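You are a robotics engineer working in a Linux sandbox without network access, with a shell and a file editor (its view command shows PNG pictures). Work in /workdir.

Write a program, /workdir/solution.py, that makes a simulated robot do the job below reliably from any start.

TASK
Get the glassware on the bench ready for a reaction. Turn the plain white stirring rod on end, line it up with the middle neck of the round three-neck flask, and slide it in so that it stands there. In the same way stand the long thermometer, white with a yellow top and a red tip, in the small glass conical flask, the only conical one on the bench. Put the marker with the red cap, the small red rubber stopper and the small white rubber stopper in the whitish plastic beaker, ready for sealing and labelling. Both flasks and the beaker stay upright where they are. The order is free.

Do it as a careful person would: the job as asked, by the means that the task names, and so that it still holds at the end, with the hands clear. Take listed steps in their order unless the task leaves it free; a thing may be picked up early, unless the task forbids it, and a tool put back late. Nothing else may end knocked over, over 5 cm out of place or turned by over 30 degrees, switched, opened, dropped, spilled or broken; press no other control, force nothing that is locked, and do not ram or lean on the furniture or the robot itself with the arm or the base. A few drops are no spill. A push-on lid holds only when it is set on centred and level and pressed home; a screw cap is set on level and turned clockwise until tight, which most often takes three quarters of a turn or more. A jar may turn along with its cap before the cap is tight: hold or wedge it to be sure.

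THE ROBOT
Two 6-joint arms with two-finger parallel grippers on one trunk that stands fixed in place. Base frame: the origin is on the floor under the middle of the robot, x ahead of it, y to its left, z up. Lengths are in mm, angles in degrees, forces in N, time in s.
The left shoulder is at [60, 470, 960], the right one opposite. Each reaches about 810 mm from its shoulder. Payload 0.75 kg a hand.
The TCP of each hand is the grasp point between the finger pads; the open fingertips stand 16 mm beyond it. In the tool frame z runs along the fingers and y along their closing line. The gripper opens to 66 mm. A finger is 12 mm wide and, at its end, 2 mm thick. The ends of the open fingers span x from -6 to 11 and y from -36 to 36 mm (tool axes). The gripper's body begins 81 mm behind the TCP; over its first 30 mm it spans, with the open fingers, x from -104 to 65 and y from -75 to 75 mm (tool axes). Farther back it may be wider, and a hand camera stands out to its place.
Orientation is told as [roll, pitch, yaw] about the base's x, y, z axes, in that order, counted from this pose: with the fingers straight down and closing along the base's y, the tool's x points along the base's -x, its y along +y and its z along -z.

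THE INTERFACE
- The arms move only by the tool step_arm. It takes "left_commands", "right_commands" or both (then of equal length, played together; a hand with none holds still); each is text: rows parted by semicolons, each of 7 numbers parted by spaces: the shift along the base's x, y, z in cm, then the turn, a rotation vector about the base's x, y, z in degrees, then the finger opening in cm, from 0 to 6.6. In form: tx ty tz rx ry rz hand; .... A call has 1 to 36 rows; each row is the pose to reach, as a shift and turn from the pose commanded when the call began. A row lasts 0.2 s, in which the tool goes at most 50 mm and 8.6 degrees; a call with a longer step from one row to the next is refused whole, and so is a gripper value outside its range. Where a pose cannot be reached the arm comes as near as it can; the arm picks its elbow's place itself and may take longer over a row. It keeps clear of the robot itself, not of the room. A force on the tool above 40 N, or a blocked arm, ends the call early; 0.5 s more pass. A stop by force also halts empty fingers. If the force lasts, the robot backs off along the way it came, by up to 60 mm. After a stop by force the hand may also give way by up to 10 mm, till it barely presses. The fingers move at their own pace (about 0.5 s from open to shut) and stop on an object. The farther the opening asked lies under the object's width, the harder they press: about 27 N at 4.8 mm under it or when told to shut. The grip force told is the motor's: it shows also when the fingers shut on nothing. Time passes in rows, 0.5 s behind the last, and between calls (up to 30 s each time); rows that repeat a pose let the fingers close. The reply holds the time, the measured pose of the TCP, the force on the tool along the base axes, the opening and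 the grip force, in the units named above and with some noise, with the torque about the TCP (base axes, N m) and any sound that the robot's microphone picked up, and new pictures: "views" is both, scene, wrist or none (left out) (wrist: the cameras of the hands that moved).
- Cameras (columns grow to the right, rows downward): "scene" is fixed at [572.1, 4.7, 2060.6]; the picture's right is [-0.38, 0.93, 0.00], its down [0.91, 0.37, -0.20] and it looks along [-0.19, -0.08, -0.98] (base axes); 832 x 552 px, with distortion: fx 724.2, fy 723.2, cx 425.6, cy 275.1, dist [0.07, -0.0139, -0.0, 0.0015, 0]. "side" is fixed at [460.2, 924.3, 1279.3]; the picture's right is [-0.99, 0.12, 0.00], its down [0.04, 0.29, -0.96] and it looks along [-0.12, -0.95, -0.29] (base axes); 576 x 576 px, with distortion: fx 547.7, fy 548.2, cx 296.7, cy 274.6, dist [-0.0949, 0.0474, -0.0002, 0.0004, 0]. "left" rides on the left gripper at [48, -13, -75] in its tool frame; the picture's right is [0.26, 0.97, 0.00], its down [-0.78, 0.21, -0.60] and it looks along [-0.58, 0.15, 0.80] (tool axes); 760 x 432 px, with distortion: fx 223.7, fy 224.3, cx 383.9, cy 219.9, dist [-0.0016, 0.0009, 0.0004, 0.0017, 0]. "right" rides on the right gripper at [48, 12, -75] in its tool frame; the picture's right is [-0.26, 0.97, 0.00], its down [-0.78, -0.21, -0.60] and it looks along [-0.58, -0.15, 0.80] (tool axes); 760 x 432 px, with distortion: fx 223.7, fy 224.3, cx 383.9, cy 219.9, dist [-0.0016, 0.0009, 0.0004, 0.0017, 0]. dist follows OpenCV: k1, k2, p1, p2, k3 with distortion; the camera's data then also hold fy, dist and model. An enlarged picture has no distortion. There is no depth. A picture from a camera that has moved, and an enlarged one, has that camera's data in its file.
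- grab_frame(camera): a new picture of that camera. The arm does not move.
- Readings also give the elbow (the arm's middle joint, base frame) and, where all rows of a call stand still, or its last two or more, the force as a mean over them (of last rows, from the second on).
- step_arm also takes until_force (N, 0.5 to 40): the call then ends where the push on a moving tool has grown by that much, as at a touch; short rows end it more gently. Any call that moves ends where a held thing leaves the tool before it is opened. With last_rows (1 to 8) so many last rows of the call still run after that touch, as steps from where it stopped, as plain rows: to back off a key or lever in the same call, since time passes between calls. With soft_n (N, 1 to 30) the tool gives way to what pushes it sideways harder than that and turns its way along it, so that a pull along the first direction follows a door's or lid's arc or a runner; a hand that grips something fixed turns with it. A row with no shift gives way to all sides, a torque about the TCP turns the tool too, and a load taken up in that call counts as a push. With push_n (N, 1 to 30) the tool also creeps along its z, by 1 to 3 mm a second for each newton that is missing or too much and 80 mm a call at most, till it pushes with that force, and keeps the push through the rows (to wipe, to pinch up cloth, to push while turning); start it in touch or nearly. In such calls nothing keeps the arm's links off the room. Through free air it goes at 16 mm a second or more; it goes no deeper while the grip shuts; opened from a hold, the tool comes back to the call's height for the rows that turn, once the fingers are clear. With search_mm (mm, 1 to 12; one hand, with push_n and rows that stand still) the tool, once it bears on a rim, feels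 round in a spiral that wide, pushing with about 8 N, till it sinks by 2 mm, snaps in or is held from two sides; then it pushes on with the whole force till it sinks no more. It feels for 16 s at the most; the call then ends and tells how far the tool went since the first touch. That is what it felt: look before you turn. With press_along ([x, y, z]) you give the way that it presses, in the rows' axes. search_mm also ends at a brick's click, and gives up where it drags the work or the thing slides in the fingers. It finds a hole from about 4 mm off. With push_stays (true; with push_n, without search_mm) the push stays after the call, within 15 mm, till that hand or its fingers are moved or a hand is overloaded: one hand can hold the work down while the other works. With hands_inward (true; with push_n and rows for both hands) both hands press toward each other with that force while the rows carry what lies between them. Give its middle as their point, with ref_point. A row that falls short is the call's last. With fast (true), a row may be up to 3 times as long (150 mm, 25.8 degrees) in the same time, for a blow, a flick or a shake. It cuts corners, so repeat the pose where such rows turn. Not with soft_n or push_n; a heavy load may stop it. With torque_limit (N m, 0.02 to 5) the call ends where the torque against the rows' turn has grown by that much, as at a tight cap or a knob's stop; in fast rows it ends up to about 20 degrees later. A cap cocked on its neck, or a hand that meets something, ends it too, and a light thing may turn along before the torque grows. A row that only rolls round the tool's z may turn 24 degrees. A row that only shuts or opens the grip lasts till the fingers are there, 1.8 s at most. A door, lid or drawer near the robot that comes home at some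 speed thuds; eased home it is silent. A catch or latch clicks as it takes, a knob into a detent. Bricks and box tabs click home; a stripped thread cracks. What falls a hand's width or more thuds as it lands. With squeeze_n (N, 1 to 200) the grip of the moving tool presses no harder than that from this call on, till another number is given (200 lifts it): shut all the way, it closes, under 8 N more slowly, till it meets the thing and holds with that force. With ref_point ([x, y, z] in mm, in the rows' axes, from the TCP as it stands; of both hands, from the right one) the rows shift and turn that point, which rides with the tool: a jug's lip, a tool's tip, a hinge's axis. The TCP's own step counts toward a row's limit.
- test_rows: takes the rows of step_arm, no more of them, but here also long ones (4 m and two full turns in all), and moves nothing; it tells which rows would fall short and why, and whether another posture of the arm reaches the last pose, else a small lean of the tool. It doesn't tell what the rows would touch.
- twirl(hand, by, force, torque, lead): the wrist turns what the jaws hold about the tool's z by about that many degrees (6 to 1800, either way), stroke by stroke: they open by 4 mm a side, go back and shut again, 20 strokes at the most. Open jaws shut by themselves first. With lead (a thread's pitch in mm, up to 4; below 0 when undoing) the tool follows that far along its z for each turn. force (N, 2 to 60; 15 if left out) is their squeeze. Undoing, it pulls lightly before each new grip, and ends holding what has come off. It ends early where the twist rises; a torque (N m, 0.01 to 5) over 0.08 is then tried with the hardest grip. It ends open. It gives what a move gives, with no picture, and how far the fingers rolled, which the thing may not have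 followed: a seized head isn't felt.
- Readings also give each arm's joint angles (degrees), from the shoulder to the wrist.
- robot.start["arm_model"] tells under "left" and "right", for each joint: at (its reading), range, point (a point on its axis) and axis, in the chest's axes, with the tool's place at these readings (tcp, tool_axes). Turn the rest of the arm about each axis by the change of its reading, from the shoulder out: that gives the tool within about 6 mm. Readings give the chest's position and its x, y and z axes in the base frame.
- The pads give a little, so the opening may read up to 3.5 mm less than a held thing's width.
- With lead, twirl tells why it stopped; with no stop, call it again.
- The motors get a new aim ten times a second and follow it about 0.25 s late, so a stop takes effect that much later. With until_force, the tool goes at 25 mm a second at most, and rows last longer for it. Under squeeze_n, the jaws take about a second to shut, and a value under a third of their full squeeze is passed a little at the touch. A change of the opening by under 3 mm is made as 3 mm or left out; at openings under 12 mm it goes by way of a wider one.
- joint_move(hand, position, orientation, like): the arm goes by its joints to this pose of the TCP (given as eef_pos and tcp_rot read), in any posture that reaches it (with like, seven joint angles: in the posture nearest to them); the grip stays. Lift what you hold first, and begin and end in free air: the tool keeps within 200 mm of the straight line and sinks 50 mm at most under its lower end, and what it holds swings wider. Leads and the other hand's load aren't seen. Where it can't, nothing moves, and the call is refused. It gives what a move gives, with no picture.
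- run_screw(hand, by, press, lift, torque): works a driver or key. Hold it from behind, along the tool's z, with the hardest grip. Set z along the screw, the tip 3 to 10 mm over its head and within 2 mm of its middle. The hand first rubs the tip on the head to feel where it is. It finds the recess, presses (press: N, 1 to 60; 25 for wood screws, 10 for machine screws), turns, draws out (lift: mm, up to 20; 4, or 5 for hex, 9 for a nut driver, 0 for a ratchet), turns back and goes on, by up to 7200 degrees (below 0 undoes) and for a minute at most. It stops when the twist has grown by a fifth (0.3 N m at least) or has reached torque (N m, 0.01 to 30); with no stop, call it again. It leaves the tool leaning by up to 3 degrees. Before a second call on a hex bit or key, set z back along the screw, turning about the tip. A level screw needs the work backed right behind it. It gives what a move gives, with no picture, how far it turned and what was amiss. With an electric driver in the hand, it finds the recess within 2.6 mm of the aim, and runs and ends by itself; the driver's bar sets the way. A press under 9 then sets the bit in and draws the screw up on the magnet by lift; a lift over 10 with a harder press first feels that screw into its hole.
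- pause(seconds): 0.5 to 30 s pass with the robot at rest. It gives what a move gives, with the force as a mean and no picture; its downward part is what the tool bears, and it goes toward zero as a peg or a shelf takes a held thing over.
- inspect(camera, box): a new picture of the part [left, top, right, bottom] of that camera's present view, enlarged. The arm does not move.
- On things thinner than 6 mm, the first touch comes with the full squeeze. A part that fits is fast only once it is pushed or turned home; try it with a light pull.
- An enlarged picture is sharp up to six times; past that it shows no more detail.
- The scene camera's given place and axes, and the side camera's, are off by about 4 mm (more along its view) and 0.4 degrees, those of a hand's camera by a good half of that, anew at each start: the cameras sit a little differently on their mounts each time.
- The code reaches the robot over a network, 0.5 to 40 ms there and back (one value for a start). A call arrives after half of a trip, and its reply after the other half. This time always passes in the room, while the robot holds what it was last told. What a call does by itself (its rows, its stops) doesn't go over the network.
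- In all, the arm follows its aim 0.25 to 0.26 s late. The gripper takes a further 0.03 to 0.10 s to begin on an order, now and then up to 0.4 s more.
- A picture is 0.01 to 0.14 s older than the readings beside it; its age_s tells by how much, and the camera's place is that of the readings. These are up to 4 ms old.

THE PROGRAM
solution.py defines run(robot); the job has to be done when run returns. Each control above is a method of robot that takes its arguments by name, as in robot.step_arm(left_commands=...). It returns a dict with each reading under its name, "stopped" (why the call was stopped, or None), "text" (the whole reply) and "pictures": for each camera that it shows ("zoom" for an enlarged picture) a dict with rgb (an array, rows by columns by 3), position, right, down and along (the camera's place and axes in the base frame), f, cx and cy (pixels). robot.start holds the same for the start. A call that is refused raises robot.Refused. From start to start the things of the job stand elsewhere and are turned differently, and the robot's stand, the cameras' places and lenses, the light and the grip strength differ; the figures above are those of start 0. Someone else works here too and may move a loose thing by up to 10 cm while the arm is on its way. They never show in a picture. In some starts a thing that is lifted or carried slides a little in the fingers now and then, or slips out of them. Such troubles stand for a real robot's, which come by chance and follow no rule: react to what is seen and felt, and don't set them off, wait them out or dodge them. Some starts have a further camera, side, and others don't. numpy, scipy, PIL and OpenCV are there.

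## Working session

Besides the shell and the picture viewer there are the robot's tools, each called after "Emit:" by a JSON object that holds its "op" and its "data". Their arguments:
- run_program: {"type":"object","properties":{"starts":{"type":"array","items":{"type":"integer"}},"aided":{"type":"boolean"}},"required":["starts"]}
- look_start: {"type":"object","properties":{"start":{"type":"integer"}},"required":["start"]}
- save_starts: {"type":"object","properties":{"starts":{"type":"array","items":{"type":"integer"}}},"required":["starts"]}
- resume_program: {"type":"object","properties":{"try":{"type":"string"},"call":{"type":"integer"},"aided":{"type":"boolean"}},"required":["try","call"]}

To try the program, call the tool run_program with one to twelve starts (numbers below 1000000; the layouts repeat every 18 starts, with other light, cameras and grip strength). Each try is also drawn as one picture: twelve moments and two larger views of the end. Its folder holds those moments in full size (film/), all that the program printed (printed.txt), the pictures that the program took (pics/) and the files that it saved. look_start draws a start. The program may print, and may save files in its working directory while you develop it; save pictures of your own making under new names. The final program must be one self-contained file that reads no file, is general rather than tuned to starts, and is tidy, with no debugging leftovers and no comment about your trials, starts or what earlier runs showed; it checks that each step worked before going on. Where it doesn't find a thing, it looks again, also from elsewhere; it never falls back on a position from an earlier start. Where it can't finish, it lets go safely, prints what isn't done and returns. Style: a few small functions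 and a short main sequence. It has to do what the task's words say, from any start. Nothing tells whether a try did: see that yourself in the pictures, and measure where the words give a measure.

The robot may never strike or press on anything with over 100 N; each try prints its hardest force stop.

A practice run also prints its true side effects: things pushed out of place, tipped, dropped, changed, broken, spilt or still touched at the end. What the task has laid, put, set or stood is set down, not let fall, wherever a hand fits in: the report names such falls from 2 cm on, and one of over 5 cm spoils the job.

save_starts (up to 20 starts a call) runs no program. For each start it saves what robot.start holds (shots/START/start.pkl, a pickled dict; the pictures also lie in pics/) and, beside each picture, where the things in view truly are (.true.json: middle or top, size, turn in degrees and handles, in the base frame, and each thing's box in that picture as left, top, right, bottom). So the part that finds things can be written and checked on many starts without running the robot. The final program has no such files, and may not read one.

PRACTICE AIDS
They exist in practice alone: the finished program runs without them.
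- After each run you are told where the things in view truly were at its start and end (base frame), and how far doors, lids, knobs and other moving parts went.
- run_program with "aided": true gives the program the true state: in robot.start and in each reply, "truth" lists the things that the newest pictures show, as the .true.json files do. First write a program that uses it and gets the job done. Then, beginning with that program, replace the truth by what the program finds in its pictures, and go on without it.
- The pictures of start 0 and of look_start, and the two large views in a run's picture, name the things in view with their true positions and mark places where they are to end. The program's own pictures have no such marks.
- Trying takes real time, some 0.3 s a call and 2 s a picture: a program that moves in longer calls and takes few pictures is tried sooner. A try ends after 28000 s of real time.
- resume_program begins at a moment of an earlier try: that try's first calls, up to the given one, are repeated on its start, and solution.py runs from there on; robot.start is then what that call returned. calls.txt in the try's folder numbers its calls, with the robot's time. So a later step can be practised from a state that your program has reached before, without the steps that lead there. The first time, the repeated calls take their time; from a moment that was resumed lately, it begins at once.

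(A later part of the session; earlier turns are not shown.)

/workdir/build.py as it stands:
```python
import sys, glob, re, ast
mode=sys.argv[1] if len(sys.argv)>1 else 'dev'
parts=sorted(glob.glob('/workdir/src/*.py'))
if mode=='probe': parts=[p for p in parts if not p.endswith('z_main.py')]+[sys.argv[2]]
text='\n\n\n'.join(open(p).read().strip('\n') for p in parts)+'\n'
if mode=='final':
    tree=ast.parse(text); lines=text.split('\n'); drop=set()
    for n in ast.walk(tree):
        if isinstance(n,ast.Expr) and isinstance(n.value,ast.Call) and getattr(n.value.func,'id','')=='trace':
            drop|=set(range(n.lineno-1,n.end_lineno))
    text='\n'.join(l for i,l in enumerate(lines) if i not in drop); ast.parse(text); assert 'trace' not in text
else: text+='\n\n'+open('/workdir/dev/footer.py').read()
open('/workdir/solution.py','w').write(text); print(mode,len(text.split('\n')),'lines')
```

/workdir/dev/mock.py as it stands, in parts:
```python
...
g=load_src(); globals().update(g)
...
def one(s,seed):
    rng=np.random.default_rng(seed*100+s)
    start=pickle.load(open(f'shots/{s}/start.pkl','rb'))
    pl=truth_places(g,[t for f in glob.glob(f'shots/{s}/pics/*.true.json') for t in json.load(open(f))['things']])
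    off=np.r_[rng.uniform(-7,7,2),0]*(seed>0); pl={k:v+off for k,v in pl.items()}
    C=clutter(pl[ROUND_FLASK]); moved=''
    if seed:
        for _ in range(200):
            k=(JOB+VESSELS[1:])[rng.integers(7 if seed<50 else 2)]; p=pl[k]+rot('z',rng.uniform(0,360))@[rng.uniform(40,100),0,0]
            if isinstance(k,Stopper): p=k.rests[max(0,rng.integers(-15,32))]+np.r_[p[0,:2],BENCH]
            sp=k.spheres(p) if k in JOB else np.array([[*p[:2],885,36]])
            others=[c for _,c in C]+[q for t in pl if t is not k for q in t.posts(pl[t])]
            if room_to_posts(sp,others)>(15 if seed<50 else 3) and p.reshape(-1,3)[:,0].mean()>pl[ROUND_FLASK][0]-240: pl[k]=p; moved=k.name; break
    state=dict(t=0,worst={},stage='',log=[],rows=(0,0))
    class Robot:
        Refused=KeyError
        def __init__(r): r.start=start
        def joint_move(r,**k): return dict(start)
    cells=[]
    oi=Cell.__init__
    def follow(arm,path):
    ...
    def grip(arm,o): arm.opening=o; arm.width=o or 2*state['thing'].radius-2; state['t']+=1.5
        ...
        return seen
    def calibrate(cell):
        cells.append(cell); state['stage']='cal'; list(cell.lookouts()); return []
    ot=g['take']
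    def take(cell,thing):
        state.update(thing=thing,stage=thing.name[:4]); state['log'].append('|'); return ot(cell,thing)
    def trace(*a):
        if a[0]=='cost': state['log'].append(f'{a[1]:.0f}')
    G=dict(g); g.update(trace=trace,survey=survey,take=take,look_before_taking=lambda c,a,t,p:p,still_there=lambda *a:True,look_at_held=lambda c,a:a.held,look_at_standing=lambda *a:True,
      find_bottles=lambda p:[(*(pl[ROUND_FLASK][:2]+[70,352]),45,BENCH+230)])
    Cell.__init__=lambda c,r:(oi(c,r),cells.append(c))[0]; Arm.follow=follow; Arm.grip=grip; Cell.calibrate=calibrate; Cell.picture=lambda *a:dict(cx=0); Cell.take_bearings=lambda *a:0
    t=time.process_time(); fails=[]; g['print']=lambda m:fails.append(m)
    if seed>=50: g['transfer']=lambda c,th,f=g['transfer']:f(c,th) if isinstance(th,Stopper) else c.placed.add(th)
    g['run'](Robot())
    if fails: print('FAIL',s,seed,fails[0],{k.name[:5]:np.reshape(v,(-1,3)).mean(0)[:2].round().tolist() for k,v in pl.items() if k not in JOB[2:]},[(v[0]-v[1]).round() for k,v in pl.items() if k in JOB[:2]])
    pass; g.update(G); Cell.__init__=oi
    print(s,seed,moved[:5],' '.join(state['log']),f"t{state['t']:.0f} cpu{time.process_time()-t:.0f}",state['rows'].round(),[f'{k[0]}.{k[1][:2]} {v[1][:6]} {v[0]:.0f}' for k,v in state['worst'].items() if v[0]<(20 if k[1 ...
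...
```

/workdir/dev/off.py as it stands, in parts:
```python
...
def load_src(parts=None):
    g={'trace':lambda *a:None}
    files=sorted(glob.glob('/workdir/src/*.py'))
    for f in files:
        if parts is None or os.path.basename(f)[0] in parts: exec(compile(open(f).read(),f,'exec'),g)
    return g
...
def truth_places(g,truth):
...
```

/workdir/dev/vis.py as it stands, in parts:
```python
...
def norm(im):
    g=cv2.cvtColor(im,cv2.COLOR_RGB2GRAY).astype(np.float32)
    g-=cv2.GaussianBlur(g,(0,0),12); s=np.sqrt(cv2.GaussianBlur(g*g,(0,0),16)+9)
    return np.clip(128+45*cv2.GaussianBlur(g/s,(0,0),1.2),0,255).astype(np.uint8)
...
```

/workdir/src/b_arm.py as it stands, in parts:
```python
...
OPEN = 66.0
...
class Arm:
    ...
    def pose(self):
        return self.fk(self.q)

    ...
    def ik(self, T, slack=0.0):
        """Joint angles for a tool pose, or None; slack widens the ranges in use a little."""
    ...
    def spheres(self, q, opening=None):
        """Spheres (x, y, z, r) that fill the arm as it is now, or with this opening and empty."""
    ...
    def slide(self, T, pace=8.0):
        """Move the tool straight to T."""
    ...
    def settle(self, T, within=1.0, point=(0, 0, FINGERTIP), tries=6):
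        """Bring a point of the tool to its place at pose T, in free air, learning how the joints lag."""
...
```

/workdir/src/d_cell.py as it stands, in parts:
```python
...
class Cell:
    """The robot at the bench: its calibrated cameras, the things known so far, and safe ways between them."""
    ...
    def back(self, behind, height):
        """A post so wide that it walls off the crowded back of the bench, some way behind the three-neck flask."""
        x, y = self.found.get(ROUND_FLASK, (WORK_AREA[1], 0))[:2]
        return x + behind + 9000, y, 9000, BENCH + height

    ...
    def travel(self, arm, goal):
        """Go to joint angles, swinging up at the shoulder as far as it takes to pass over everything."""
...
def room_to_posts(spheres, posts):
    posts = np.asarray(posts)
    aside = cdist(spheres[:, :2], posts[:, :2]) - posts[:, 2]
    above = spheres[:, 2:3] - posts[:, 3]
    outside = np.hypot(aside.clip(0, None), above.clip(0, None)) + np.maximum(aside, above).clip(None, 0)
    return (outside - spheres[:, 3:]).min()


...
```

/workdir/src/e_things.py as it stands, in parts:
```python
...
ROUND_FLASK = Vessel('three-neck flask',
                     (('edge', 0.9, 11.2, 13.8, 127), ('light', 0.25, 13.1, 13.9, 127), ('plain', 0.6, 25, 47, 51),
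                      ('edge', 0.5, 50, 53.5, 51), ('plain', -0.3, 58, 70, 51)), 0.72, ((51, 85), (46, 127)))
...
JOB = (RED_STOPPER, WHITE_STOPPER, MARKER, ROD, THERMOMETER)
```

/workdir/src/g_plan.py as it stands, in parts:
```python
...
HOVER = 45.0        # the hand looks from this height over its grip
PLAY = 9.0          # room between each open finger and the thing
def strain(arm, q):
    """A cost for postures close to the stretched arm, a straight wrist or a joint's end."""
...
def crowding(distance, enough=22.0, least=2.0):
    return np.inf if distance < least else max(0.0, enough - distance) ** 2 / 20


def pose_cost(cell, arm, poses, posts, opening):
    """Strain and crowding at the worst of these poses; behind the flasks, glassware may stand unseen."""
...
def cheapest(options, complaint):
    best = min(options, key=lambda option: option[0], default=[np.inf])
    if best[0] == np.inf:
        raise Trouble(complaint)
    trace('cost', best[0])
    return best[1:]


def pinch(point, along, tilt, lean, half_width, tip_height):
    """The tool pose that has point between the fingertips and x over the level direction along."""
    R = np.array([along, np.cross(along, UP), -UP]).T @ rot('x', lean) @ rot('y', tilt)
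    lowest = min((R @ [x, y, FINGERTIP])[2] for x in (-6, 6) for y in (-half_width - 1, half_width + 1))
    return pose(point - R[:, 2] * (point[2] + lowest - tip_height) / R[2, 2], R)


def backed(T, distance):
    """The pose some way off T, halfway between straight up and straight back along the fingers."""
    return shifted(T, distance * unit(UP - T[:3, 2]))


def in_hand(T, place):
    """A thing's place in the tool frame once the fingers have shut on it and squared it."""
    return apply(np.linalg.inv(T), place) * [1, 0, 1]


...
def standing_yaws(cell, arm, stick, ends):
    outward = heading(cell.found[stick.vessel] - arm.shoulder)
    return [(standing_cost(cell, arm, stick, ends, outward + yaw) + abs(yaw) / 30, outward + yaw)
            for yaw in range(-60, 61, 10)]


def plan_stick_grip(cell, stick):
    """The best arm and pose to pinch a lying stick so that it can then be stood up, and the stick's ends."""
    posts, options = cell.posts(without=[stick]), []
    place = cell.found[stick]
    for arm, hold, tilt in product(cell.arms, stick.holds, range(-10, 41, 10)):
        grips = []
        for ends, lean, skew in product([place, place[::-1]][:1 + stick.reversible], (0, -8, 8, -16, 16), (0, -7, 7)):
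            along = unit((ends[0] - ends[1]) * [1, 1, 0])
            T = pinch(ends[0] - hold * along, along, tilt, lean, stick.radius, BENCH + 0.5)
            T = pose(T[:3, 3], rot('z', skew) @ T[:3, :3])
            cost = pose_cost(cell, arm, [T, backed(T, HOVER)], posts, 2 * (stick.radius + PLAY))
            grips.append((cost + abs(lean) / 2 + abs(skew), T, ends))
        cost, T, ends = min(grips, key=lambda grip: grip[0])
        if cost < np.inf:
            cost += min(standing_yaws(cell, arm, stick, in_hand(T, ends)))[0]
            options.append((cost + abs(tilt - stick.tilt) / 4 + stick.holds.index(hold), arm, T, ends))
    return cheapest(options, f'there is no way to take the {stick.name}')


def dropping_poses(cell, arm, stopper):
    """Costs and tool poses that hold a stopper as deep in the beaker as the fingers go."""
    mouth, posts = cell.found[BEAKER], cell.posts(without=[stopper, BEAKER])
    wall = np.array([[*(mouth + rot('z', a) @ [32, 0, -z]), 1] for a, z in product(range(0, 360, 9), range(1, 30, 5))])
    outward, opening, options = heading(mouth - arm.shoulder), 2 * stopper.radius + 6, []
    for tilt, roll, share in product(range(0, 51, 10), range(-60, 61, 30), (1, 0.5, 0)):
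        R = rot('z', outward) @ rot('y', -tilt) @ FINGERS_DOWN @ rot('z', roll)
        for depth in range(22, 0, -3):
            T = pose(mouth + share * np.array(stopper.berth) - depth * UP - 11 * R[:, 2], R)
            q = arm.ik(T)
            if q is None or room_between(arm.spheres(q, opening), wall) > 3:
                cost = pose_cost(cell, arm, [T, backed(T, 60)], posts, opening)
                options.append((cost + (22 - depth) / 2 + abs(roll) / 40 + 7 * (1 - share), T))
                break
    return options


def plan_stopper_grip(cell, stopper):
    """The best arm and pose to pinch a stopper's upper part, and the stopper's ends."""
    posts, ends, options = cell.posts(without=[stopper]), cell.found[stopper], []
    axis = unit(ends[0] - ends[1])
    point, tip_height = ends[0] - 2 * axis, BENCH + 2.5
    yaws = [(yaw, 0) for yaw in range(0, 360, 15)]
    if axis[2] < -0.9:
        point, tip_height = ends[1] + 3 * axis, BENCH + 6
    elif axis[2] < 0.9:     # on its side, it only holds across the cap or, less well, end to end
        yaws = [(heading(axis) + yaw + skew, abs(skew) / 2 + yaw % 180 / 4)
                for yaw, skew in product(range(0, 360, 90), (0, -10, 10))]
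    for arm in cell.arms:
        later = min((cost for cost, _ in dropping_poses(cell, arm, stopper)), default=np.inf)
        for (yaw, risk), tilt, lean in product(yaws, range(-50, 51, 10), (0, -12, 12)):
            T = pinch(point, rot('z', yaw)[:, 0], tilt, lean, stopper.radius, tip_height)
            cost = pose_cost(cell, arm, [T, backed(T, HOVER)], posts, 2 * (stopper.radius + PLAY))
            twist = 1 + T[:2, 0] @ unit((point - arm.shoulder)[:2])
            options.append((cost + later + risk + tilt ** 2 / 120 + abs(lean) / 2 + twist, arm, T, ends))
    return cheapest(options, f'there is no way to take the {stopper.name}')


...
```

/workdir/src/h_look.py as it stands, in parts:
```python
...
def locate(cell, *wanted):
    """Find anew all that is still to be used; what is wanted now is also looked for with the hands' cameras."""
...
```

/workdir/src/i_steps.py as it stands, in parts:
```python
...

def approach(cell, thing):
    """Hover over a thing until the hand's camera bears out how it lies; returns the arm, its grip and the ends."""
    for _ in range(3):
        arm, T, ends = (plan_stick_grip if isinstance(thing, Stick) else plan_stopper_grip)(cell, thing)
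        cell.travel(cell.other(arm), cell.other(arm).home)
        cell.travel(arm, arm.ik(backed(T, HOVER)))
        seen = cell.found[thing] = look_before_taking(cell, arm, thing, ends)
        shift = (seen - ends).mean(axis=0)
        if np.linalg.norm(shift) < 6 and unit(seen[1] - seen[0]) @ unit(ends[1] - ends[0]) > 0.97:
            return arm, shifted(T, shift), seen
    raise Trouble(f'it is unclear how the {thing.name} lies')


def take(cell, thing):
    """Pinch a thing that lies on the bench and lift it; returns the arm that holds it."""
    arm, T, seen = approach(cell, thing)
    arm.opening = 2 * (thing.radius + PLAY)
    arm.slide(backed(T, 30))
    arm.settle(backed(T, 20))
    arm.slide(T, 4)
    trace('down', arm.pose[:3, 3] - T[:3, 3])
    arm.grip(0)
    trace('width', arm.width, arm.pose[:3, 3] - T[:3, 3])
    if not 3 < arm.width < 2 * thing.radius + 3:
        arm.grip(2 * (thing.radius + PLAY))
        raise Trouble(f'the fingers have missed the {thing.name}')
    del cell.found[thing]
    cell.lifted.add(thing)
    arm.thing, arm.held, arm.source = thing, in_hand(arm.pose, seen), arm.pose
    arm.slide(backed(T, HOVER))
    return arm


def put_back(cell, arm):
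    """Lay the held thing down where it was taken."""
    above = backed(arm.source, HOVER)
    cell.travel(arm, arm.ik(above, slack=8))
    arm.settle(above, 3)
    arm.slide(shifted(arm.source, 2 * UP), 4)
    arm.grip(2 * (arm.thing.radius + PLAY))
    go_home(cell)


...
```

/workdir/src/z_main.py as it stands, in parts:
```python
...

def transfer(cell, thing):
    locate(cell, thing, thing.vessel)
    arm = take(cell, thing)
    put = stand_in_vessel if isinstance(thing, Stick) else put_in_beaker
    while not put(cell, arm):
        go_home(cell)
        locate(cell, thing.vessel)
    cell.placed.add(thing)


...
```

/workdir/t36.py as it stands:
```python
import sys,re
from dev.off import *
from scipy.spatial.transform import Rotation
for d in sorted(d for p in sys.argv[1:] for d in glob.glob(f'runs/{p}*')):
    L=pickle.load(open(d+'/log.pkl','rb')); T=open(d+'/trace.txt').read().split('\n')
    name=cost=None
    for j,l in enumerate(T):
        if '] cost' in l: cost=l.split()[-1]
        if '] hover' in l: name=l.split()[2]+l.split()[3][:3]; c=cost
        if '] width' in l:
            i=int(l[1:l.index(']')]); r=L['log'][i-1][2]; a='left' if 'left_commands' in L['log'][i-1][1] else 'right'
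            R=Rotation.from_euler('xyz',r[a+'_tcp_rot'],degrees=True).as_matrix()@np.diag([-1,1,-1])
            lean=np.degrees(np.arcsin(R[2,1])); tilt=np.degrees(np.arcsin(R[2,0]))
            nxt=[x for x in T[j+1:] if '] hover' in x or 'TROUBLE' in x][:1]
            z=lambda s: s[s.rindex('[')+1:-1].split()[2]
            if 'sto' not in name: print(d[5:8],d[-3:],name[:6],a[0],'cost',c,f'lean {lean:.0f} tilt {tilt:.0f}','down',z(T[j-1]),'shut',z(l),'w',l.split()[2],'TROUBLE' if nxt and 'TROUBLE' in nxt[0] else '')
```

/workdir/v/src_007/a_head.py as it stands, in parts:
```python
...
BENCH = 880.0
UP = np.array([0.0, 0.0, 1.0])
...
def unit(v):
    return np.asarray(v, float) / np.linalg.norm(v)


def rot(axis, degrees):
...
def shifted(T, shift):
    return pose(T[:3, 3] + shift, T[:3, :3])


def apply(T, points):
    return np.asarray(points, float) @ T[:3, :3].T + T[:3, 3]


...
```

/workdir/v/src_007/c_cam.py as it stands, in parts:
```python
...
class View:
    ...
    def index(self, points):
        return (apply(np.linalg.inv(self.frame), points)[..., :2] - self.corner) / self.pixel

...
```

View /workdir/runs/008_start206/pics/196_left.png

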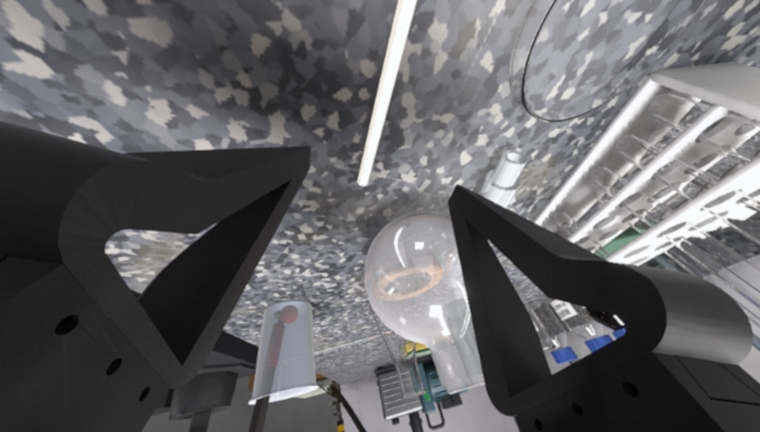

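```bash
cd /workdir && cp -r src v/src_008 && python3 - <<'EOF'
import re
p='src/g_plan.py'; s=open(p).read()
a=s.index('def plan_stick_grip'); b=s.index('def dropping_poses')
s=s[:a]+'''def stick_pinch(cell, arm, stick, lies, hold, tilt):
    """Cost, pose and ends for the best pinch at some distance from the first end of a stick, over ways it lies."""
    posts, options = cell.posts(without=[stick]), []
    leans = (0, -8, 8) + (-16, 16) * (stick.radius > 6)     # a finger that leans much rides over a thin stick
    for ends, lean, skew in product(lies, leans, (0, -7, 7)):
        along = unit((ends[0] - ends[1]) * [1, 1, 0])
        T = pinch(ends[0] - hold * along, along, tilt, lean, stick.radius, BENCH)
        T = pose(T[:3, 3], rot('z', skew) @ T[:3, :3])
        cost = pose_cost(cell, arm, [T, backed(T, HOVER)], posts, 2 * (stick.radius + PLAY))
        options.append((cost + abs(lean) / 2 + abs(skew), T, ends))
    return min(options, key=lambda option: option[0])


def end_grips(cell, stick):
    """Costs, arms and poses to pinch a lying stick so that it can then be stood up, and the stick's ends."""
    place = cell.found[stick]
    for arm, hold, tilt in product(cell.arms, stick.holds, range(-10, 41, 10)):
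        cost, T, ends = stick_pinch(cell, arm, stick, [place, place[::-1]][:1 + stick.reversible], hold, tilt)
        if cost < np.inf:
            cost += min(standing_yaws(cell, arm, stick, in_hand(T, ends)))[0]
        yield cost + abs(tilt - stick.tilt) / 4 + stick.holds.index(hold), arm, T, ends


def middle_grips(cell, stick):
    """The same for pinches about the middle, which only serve to lay the stick down elsewhere."""
    place = cell.found[stick]
    for arm, share, tilt in product(cell.arms, (0.5, 0.35, 0.65), range(-45, 46, 15)):
        cost, T, _ = stick_pinch(cell, arm, stick, [place, place[::-1]], share * stick.length, tilt)
        yield cost + tilt ** 2 / 200 + 20 * abs(share - 0.5), arm, T, place


def is_hemmed_in(cell, stick):
    """Whether a stick's ends are so hard to get at that it had better be laid in the clear first."""
    by_end, by_middle = (min(grip[0] for grip in grips(cell, stick)) for grips in (end_grips, middle_grips))
    trace('hemmed', by_end, by_middle)
    return by_end > by_middle + 12


def laying_poses(cell, arm):
    """Costs and tool poses that lay the held stick on a free part of the bench, in front of the three-neck flask."""
    posts, T0, flask = cell.posts(), arm.source, cell.found[ROUND_FLASK]
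    for x, y, yaw in product(range(-200, 201, 40), range(-200, 201, 40), range(-90, 91, 30)):
        T = pose(T0[:3, 3] + [x, y, 0], rot('z', yaw) @ T0[:3, :3])
        ends = apply(T, arm.held)
        if np.abs(ends[:, 0] - flask[0] + 110).max() < 110:
            reaches = sorted(np.linalg.norm(end - arm.shoulder) for end in ends)
            cost = crowding(room_to_posts(arm.thing.spheres(ends), posts), 120, 25) / 20 + abs(reaches[0] - 420) / 20
            if cost < np.inf:
                yield cost + np.hypot(x, y) / 50 + pose_cost(cell, arm, [T, backed(T, HOVER)], posts, OPEN), T


'''+s[b:]
s=s.replace('''def plan_stopper_grip(cell, stopper):
    """The best arm and pose to pinch a stopper's upper part, and the stopper's ends."""
    posts, ends, options = cell.posts(without=[stopper]), cell.found[stopper], []''','''def stopper_grips(cell, stopper):
    """Costs, arms and poses to pinch a stopper's upper part, and the stopper's ends."""
    posts, ends = cell.posts(without=[stopper]), cell.found[stopper]''')
s=s.replace('''            options.append((cost + later + risk + tilt ** 2 / 120 + abs(lean) / 2 + twist, arm, T, ends))
    return cheapest(options, f'there is no way to take the {stopper.name}')
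''','''            yield cost + later + risk + tilt ** 2 / 120 + abs(lean) / 2 + twist, arm, T, ends
''')
open(p,'w').write(s)
p='src/i_steps.py'; s=open(p).read()
s=s.replace('def approach(cell, thing):','def approach(cell, thing, grips):')
s=s.replace("arm, T, ends = (plan_stick_grip if isinstance(thing, Stick) else plan_stopper_grip)(cell, thing)","arm, T, ends = cheapest(grips(cell, thing), f'there is no way to take the {thing.name}')")
s=s.replace('def take(cell, thing):','def take(cell, thing, grips):').replace('approach(cell, thing)\n','approach(cell, thing, grips)\n')
s=s.replace('''    arm.slide(T, 4)
    trace('down', arm.pose[:3, 3] - T[:3, 3])
''','''    arm.slide(T, 4)
    trace('down', arm.pose[:3, 3] - T[:3, 3])
    if (lag := arm.pose[2, 3] - T[2, 3]) > 1.2:
        arm.slide(shifted(T, -min(lag, 3) * UP), 4)
        trace('down', arm.pose[:3, 3] - T[:3, 3])
''')
s=s.replace('''def put_back(cell, arm):
    """Lay the held thing down where it was taken."""
    above = backed(arm.source, HOVER)
    cell.travel(arm, arm.ik(above, slack=8))
    arm.settle(above, 3)
    arm.slide(shifted(arm.source, 2 * UP), 4)
''','''def lay_down(cell, arm, T):
    """Let the held thing go on the bench, with the tool at a pose."""
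    above = backed(T, HOVER)
    cell.travel(arm, arm.ik(above, slack=8))
    arm.settle(backed(T, 25), 2)
    arm.slide(shifted(T, 1.5 * UP), 4)
''')
open(p,'w').write(s)
p='src/z_main.py'; s=open(p).read()
s=s.replace('''def transfer(cell, thing):
    locate(cell, thing, thing.vessel)
    arm = take(cell, thing)
    put = stand_in_vessel if isinstance(thing, Stick) else put_in_beaker
''','''def transfer(cell, thing):
    grips, put = (end_grips, stand_in_vessel) if isinstance(thing, Stick) else (stopper_grips, put_in_beaker)
    locate(cell, thing, thing.vessel)
    if isinstance(thing, Stick) and is_hemmed_in(cell, thing):
        arm = take(cell, thing, middle_grips)
        lay_down(cell, arm, *cheapest([*laying_poses(cell, arm), (999, arm.source)], 'there is no free place'))
        locate(cell, thing, thing.vessel)
    arm = take(cell, thing, grips)
''').replace('put_back(cell, arm)','lay_down(cell, arm, arm.source)')
open(p,'w').write(s)
p='dev/mock.py'; s=open(p).read()
s=s.replace('''def take(cell,thing):
        state.update(thing=thing,stage=thing.name[:4]); state['log'].append('|'); return ot(cell,thing)''','''def take(cell,thing,grips):
        state.update(thing=thing,stage=thing.name[:4]); state['log'].append('|'+'M'*(grips is g['middle_grips'])); return ot(cell,thing,grips)
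    ol=g['lay_down']
    def lay_down(cell,arm,T):
        th=arm.thing; p=apply(T,arm.held); p[:,2]=pl[th][:,2]; state['log'].append(str((p[:,:2]-pl[ROUND_FLASK][:2]).round().astype(int).tolist())); ol(cell,arm,T); pl[th]=p; cell.lifted.discard(th)''').replace('take=take,','take=take,lay_down=lay_down,')
s=s.replace("        if a[0]=='cost':","        if a[0]=='hemmed' and a[1]>10: state['log'].append(f'h{a[1]:.0f}/{a[2]:.0f}')\n        if a[0]=='cost':")
open(p,'w').write(s)
EOF
(python3 -m dev.mock 0 8 0 > v/m0.txt &  python3 -m dev.mock 9 17 0 > v/m1.txt; wait); cat v/m0.txt v/m1.txt
```

```text
0 0  | 15 15 | 11 10 | 8 3 7 h12/4 | 12 2 12 | 2 1 13 t466 cpu13 [31.  5.] []
1 0  | 16 14 | 8 8 h16/3 |M 3 9 [[-5, -599], [-81, -509]] | 4 3 7 h17/5 |M 5 7 [[-168, 54], [-69, 234]] | 2 1 14 | 2 1 11 t555 cpu15 [34.  5.] []
2 0  | 13 12 | 7 5 | 9 3 11 | 2 1 12 | 2 1 8 t475 cpu14 [31.  5.] ['mark.tr conica 20', 'mark.sl conica 3']
3 0  | 10 8 | 8 6 | 6 5 7 | 3 1 14 | 2 1 11 t472 cpu13 [36.  5.] ['whit.tr plasti 16']
4 0  | 15 14 | 16 8 | 4 3 7 | 2 1 13 | 3 1 12 t468 cpu12 [29.  5.] ['whit.tr plasti 16']
5 0  | 12 11 | 8 8 | 4 3 7 | 2 1 14 | 4 1 14 t470 cpu15 [28.  5.] []
6 0  | 22 13 | 8 8 h16/2 |M 2 9 [[-219, -289], [-132, -210]] | 9 6 7 | 2 1 14 | 2 1 12 t519 cpu15 [34.  5.] []
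7 0  | 14 14 | 15 9 | 4 3 8 | 2 1 14 | 2 1 14 t469 cpu14 [34.  5.] []
8 0  | 25 16 | 9 9 | 7 3 7 h28/5 |M 5 3 [[-102, 301], [-158, 103]] | 5 4 12 | 2 1 14 t532 cpu12 [32.  5.] []
9 0  | 16 15 | 9 9 | 4 3 7 | 2 1 13 | 2 1 12 t464 cpu12 [30.  5.] []
10 0  | 20 8 | 10 10 | 4 3 7 | 2 1 13 | 3 2 10 t473 cpu12 [30.  5.] []
11 0  | 25 14 | 8 8 | 4 3 7 | 7 1 10 | 8 1 11 t471 cpu14 [28.  5.] ['ther.tr small 11', 'ther.sl small 5']
12 0  | 19 14 | 8 8 | 6 3 7 | 2 1 14 | 2 1 12 t466 cpu13 [31.  5.] ['red .tr three- 20']
13 0  | 9 8 | 6 6 | 8 3 7 | 2 1 14 | 2 1 11 t464 cpu15 [28.  5.] []
14 0  | 16 14 | 13 8 h12/0 | 12 2 7 | 5 1 14 | 2 1 14 t458 cpu15 [29.  5.] []
15 0  | 12 5 | 13 5 | 4 3 7 h19/5 |M 5 5 [[-65, 226], [-167, 48]] | 2 1 12 | 2 1 12 t503 cpu15 [33.  5.] ['red .tr conica 20']
16 0  | 12 6 | 6 6 | 4 3 7 | 3 1 10 | 2 1 13 t468 cpu17 [28.  5.] []
17 0  | 11 11 | 8 8 | 4 3 8 | 2 1 14 | 2 1 9 t472 cpu16 [33.  5.] []
```

```bash
cd /workdir && cat > t37.py <<'EOF'
from dev.off import *
g=load_src(); globals().update(g)
class R: pass
for s in range(18):
    r=R(); r.start=pickle.load(open(f'shots/{s}/start.pkl','rb')); cell=Cell(r)
    pl=truth_places(g,[t for f in glob.glob(f'shots/{s}/pics/*.true.json') for t in json.load(open(f))['things']])
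    cell.found=dict(pl); cell.clutter=[(*(pl[ROUND_FLASK][:2]+[70,352]),45,BENCH+230)]
    for k in JOB[:2]: del cell.found[k]
    for k in JOB[2:]:
        c,arm,T,ends=min(end_grips(cell,k),key=lambda o:o[0])
        if c>6:
            sp=np.vstack([arm.spheres(arm.ik(t),2*(k.radius+PLAY)) for t in (T,backed(T,HOVER))])
            print(s,k.name,arm.name,f'cost {c:.0f} stand {min(standing_yaws(cell,arm,k,in_hand(T,ends)))[0]:.0f} lean {np.degrees(np.arcsin(T[2,1])):.0f} tilt {np.degrees(np.arcsin(T[2,0])):.0f} hold {np.linalg.norm(T[:2,3]-ends[0,:2]):.0f} room {room_to_posts(sp,cell.posts(without=[k])):.0f} soft {room_to_posts(sp,[cell.back(35,105)]):.0f} strain {max(strain(arm,arm.ik(t)) for t in (T,backed(T,HOVER))):.0f}',(ends[:,:2]-pl[ROUND_FLASK][:2]).round().tolist(),pl[ROUND_FLASK][:2])
        del cell.found[k]; cell.lifted.add(k)
EOF
python3 t37.py
```

```text
0 marker right cost 8 stand 3 lean 0 tilt 20 hold 109 room 21 soft 173 strain 1 [[-205.0, -357.0], [-215.0, -239.0]] [570. 140.]
0 stirring rod left cost 12 stand 2 lean 8 tilt -10 hold 170 room 23 soft 16 strain 0 [[-1.0, 273.0], [-57.0, 75.0]] [570. 140.]
1 marker right cost 16 stand 3 lean 16 tilt 19 hold 109 room 17 soft 35 strain 0 [[-261.0, -364.0], [-145.0, -344.0]] [470. 190.]
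1 stirring rod left cost 17 stand 1 lean -8 tilt 0 hold 172 room 18 soft -2 strain 0 [[4.0, 83.0], [0.0, 287.0]] [470. 190.]
2 marker right cost 9 stand 3 lean 0 tilt 40 hold 113 room 15 soft 205 strain 0 [[-70.0, -261.0], [-188.0, -253.0]] [470.  90.]
6 marker right cost 16 stand 5 lean 16 tilt 29 hold 112 room 16 soft 145 strain 0 [[-190.0, -191.0], [-166.0, -307.0]] [570. 190.]
8 marker right cost 7 stand 3 lean 0 tilt 20 hold 109 room 57 soft 177 strain 0 [[-82.0, -235.0], [-188.0, -287.0]] [570.  90.]
8 stirring rod left cost 28 stand 5 lean 8 tilt -10 hold 170 room 12 soft -0 strain 1 [[18.0, 261.0], [-38.0, 63.0]] [570.  90.]
11 stirring rod left cost 7 stand 1 lean 8 tilt 20 hold 177 room 187 soft 201 strain 0 [[-111.0, 31.0], [-243.0, 189.0]] [470.  90.]
11 thermometer right cost 8 stand 1 lean 0 tilt 10 hold 192 room 59 soft -12 strain 0 [[25.0, -203.0], [9.0, -503.0]] [470.  90.]
12 marker right cost 6 stand 3 lean 0 tilt 30 hold 111 room 88 soft 215 strain 2 [[-176.0, -302.0], [-228.0, -408.0]] [570. 190.]
13 marker right cost 8 stand 3 lean 8 tilt 30 hold 111 room 20 soft 104 strain 0 [[-193.0, -189.0], [-147.0, -297.0]] [470. 190.]
14 marker right cost 12 stand 2 lean 16 tilt 29 hold 112 room 18 soft 71 strain 0 [[-228.0, -234.0], [-144.0, -318.0]] [520. 140.]
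15 stirring rod left cost 19 stand 2 lean -8 tilt -10 hold 170 room 13 soft -4 strain 0 [[4.0, 76.0], [4.0, 280.0]] [470. 140.]
```

```bash
cd /workdir && python3 - <<'EOF'
p='src/g_plan.py'; s=open(p).read()
s=s.replace("return by_end > by_middle + 12","return by_end > by_middle + 14")
s=s.replace("        if np.abs(ends[:, 0] - flask[0] + 110).max() < 110:\n","        if np.all(np.abs(ends[:, :2] - [flask[0] - 120, 0]) < [100, 450]):\n")
open(p,'w').write(s)
p='src/i_steps.py'; s=open(p).read()
s=s.replace('''    if (lag := arm.pose[2, 3] - T[2, 3]) > 1.2:
        arm.slide(shifted(T, -min(lag, 3) * UP), 4)
''','''    if (lag := arm.pose[2, 3] - T[2, 3]) > 1:
        arm.grip(2 * thing.radius + 6)
        arm.slide(shifted(T, -min(lag, 2) * UP), 4)
''')
open(p,'w').write(s)
EOF
sed -i 's/k=(JOB+VESSELS\[1:\])\[rng.integers(7 if seed<50 else 2)\]/k=(JOB+VESSELS[1:])[rng.integers(7) if seed<30 else rng.integers(2,5) if seed<50 else rng.integers(2)]/; s/>(15 if seed<50 else 3)/>(15 if seed<30 else 8 if seed<50 else 3)/' dev/mock.py
(python3 -m dev.mock 0 17 30 > v/m0.txt &  python3 -m dev.mock 0 17 31 > v/m1.txt; wait); cat v/m0.txt v/m1.txt | sed 's/ t[0-9]* cpu.*\] \[/ [/' | cut -d'|' -f1,4-
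```

```text
0 30 marke | 4 3 8 h12/4 | 12 2 13 | 2 1 13 []
1 30 therm | 4 3 7 h17/5 | 17 1 13 | 2 1 11 []
2 30 therm | 9 3 7 | 2 1 11 | 2 1 8 ['mark.tr conica 20']
3 30 stirr | 6 5 7 h14/1 | 14 1 13 | 2 1 11 ['red .tr plasti 13', 'whit.tr plasti 16', 'stir.tr plasti 13']
4 30 therm | 4 3 7 | 2 1 13 | 3 1 11 ['whit.tr plasti 16']
5 30 marke | 16 3 8 | 2 1 14 | 4 1 13 ['mark.sl thermo 6']
6 30 stirr | 15 5 7 | 2 1 14 | 2 1 12 []
7 30 therm | 5 4 8 | 2 1 15 | 2 1 14 []
8 30 therm | 7 3 7 h28/6 |M 6 3 [[-57, 232], [-204, 90]] | 5 4 12 | 2 1 14 []
9 30 therm | 7 3 10 | 2 1 13 | 3 1 12 []
10 30 marke | 15 3 7 | 2 1 13 | 3 2 11 []
11 30 therm | 4 3 7 | 6 1 10 | 8 1 11 ['ther.tr small 17']
12 30 marke | 6 3 7 | 2 1 14 | 2 1 12 ['red .tr three- 20']
13 30 stirr | 8 3 7 | 2 1 14 | 2 1 11 []
14 30 therm | 12 2 7 | 5 1 14 | 3 1 14 []
15 30 therm | 4 3 7 h19/5 | 19 2 10 | 2 1 12 ['red .tr conica 20', 'stir.tr three- 16']
16 30 therm | 4 3 7 | 2 1 10 | 2 1 14 []
17 30 stirr | 4 3 7 | 2 1 14 | 2 1 9 []
0 31 marke | 10 3 7 h12/4 | 12 2 13 | 2 1 13 []
1 31 marke | 13 3 7 h17/5 | 17 1 12 | 2 1 11 []
2 31 stirr | 9 3 10 | 2 1 12 | 2 1 8 ['mark.tr conica 20', 'mark.sl conica 3']
3 31 stirr | 6 5 7 | 2 1 14 | 2 1 11 ['whit.tr plasti 16']
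4 31 therm | 4 3 7 | 2 1 13 | 3 1 11 ['whit.tr plasti 16']
5 31 stirr | 4 3 7 | 2 1 14 | 4 1 14 []
6 31 therm | 15 5 7 | 2 1 14 | 2 1 12 []
7 31 therm | 4 3 8 | 2 1 14 | 2 1 14 []
8 31 therm | 7 3 7 h29/6 |M 6 3 [[-102, 301], [-158, 103]] | 6 5 12 | 2 1 14 []
9 31 therm | 4 3 7 | 2 1 13 | 2 1 12 []
10 31 marke | 4 3 8 | 2 1 13 | 3 2 10 []
11 31 stirr | 4 3 9 | 5 1 10 | 8 1 11 ['ther.tr small 11', 'ther.sl small 5']
12 31 stirr | 6 3 8 | 2 1 14 | 2 1 12 ['red .tr three- 20', 'mark.tr conica 11']
13 31 stirr | 8 3 7 | 2 1 13 | 2 1 11 []
14 31 therm | 12 2 7 | 5 1 14 | 2 1 14 []
15 31 marke | 7 3 6 h19/5 | 19 2 10 | 2 1 12 ['red .tr conica 20', 'stir.tr three- 16']
16 31 marke | 4 3 7 | 4 1 10 | 2 1 13 []
17 31 marke | 4 3 8 | 2 1 13 | 2 1 9 []
```

```bash
cd /workdir && python3 build.py dev && python3 -c "import ast;ast.parse(open('solution.py').read())"
```

```text
dev 1315 lines
```

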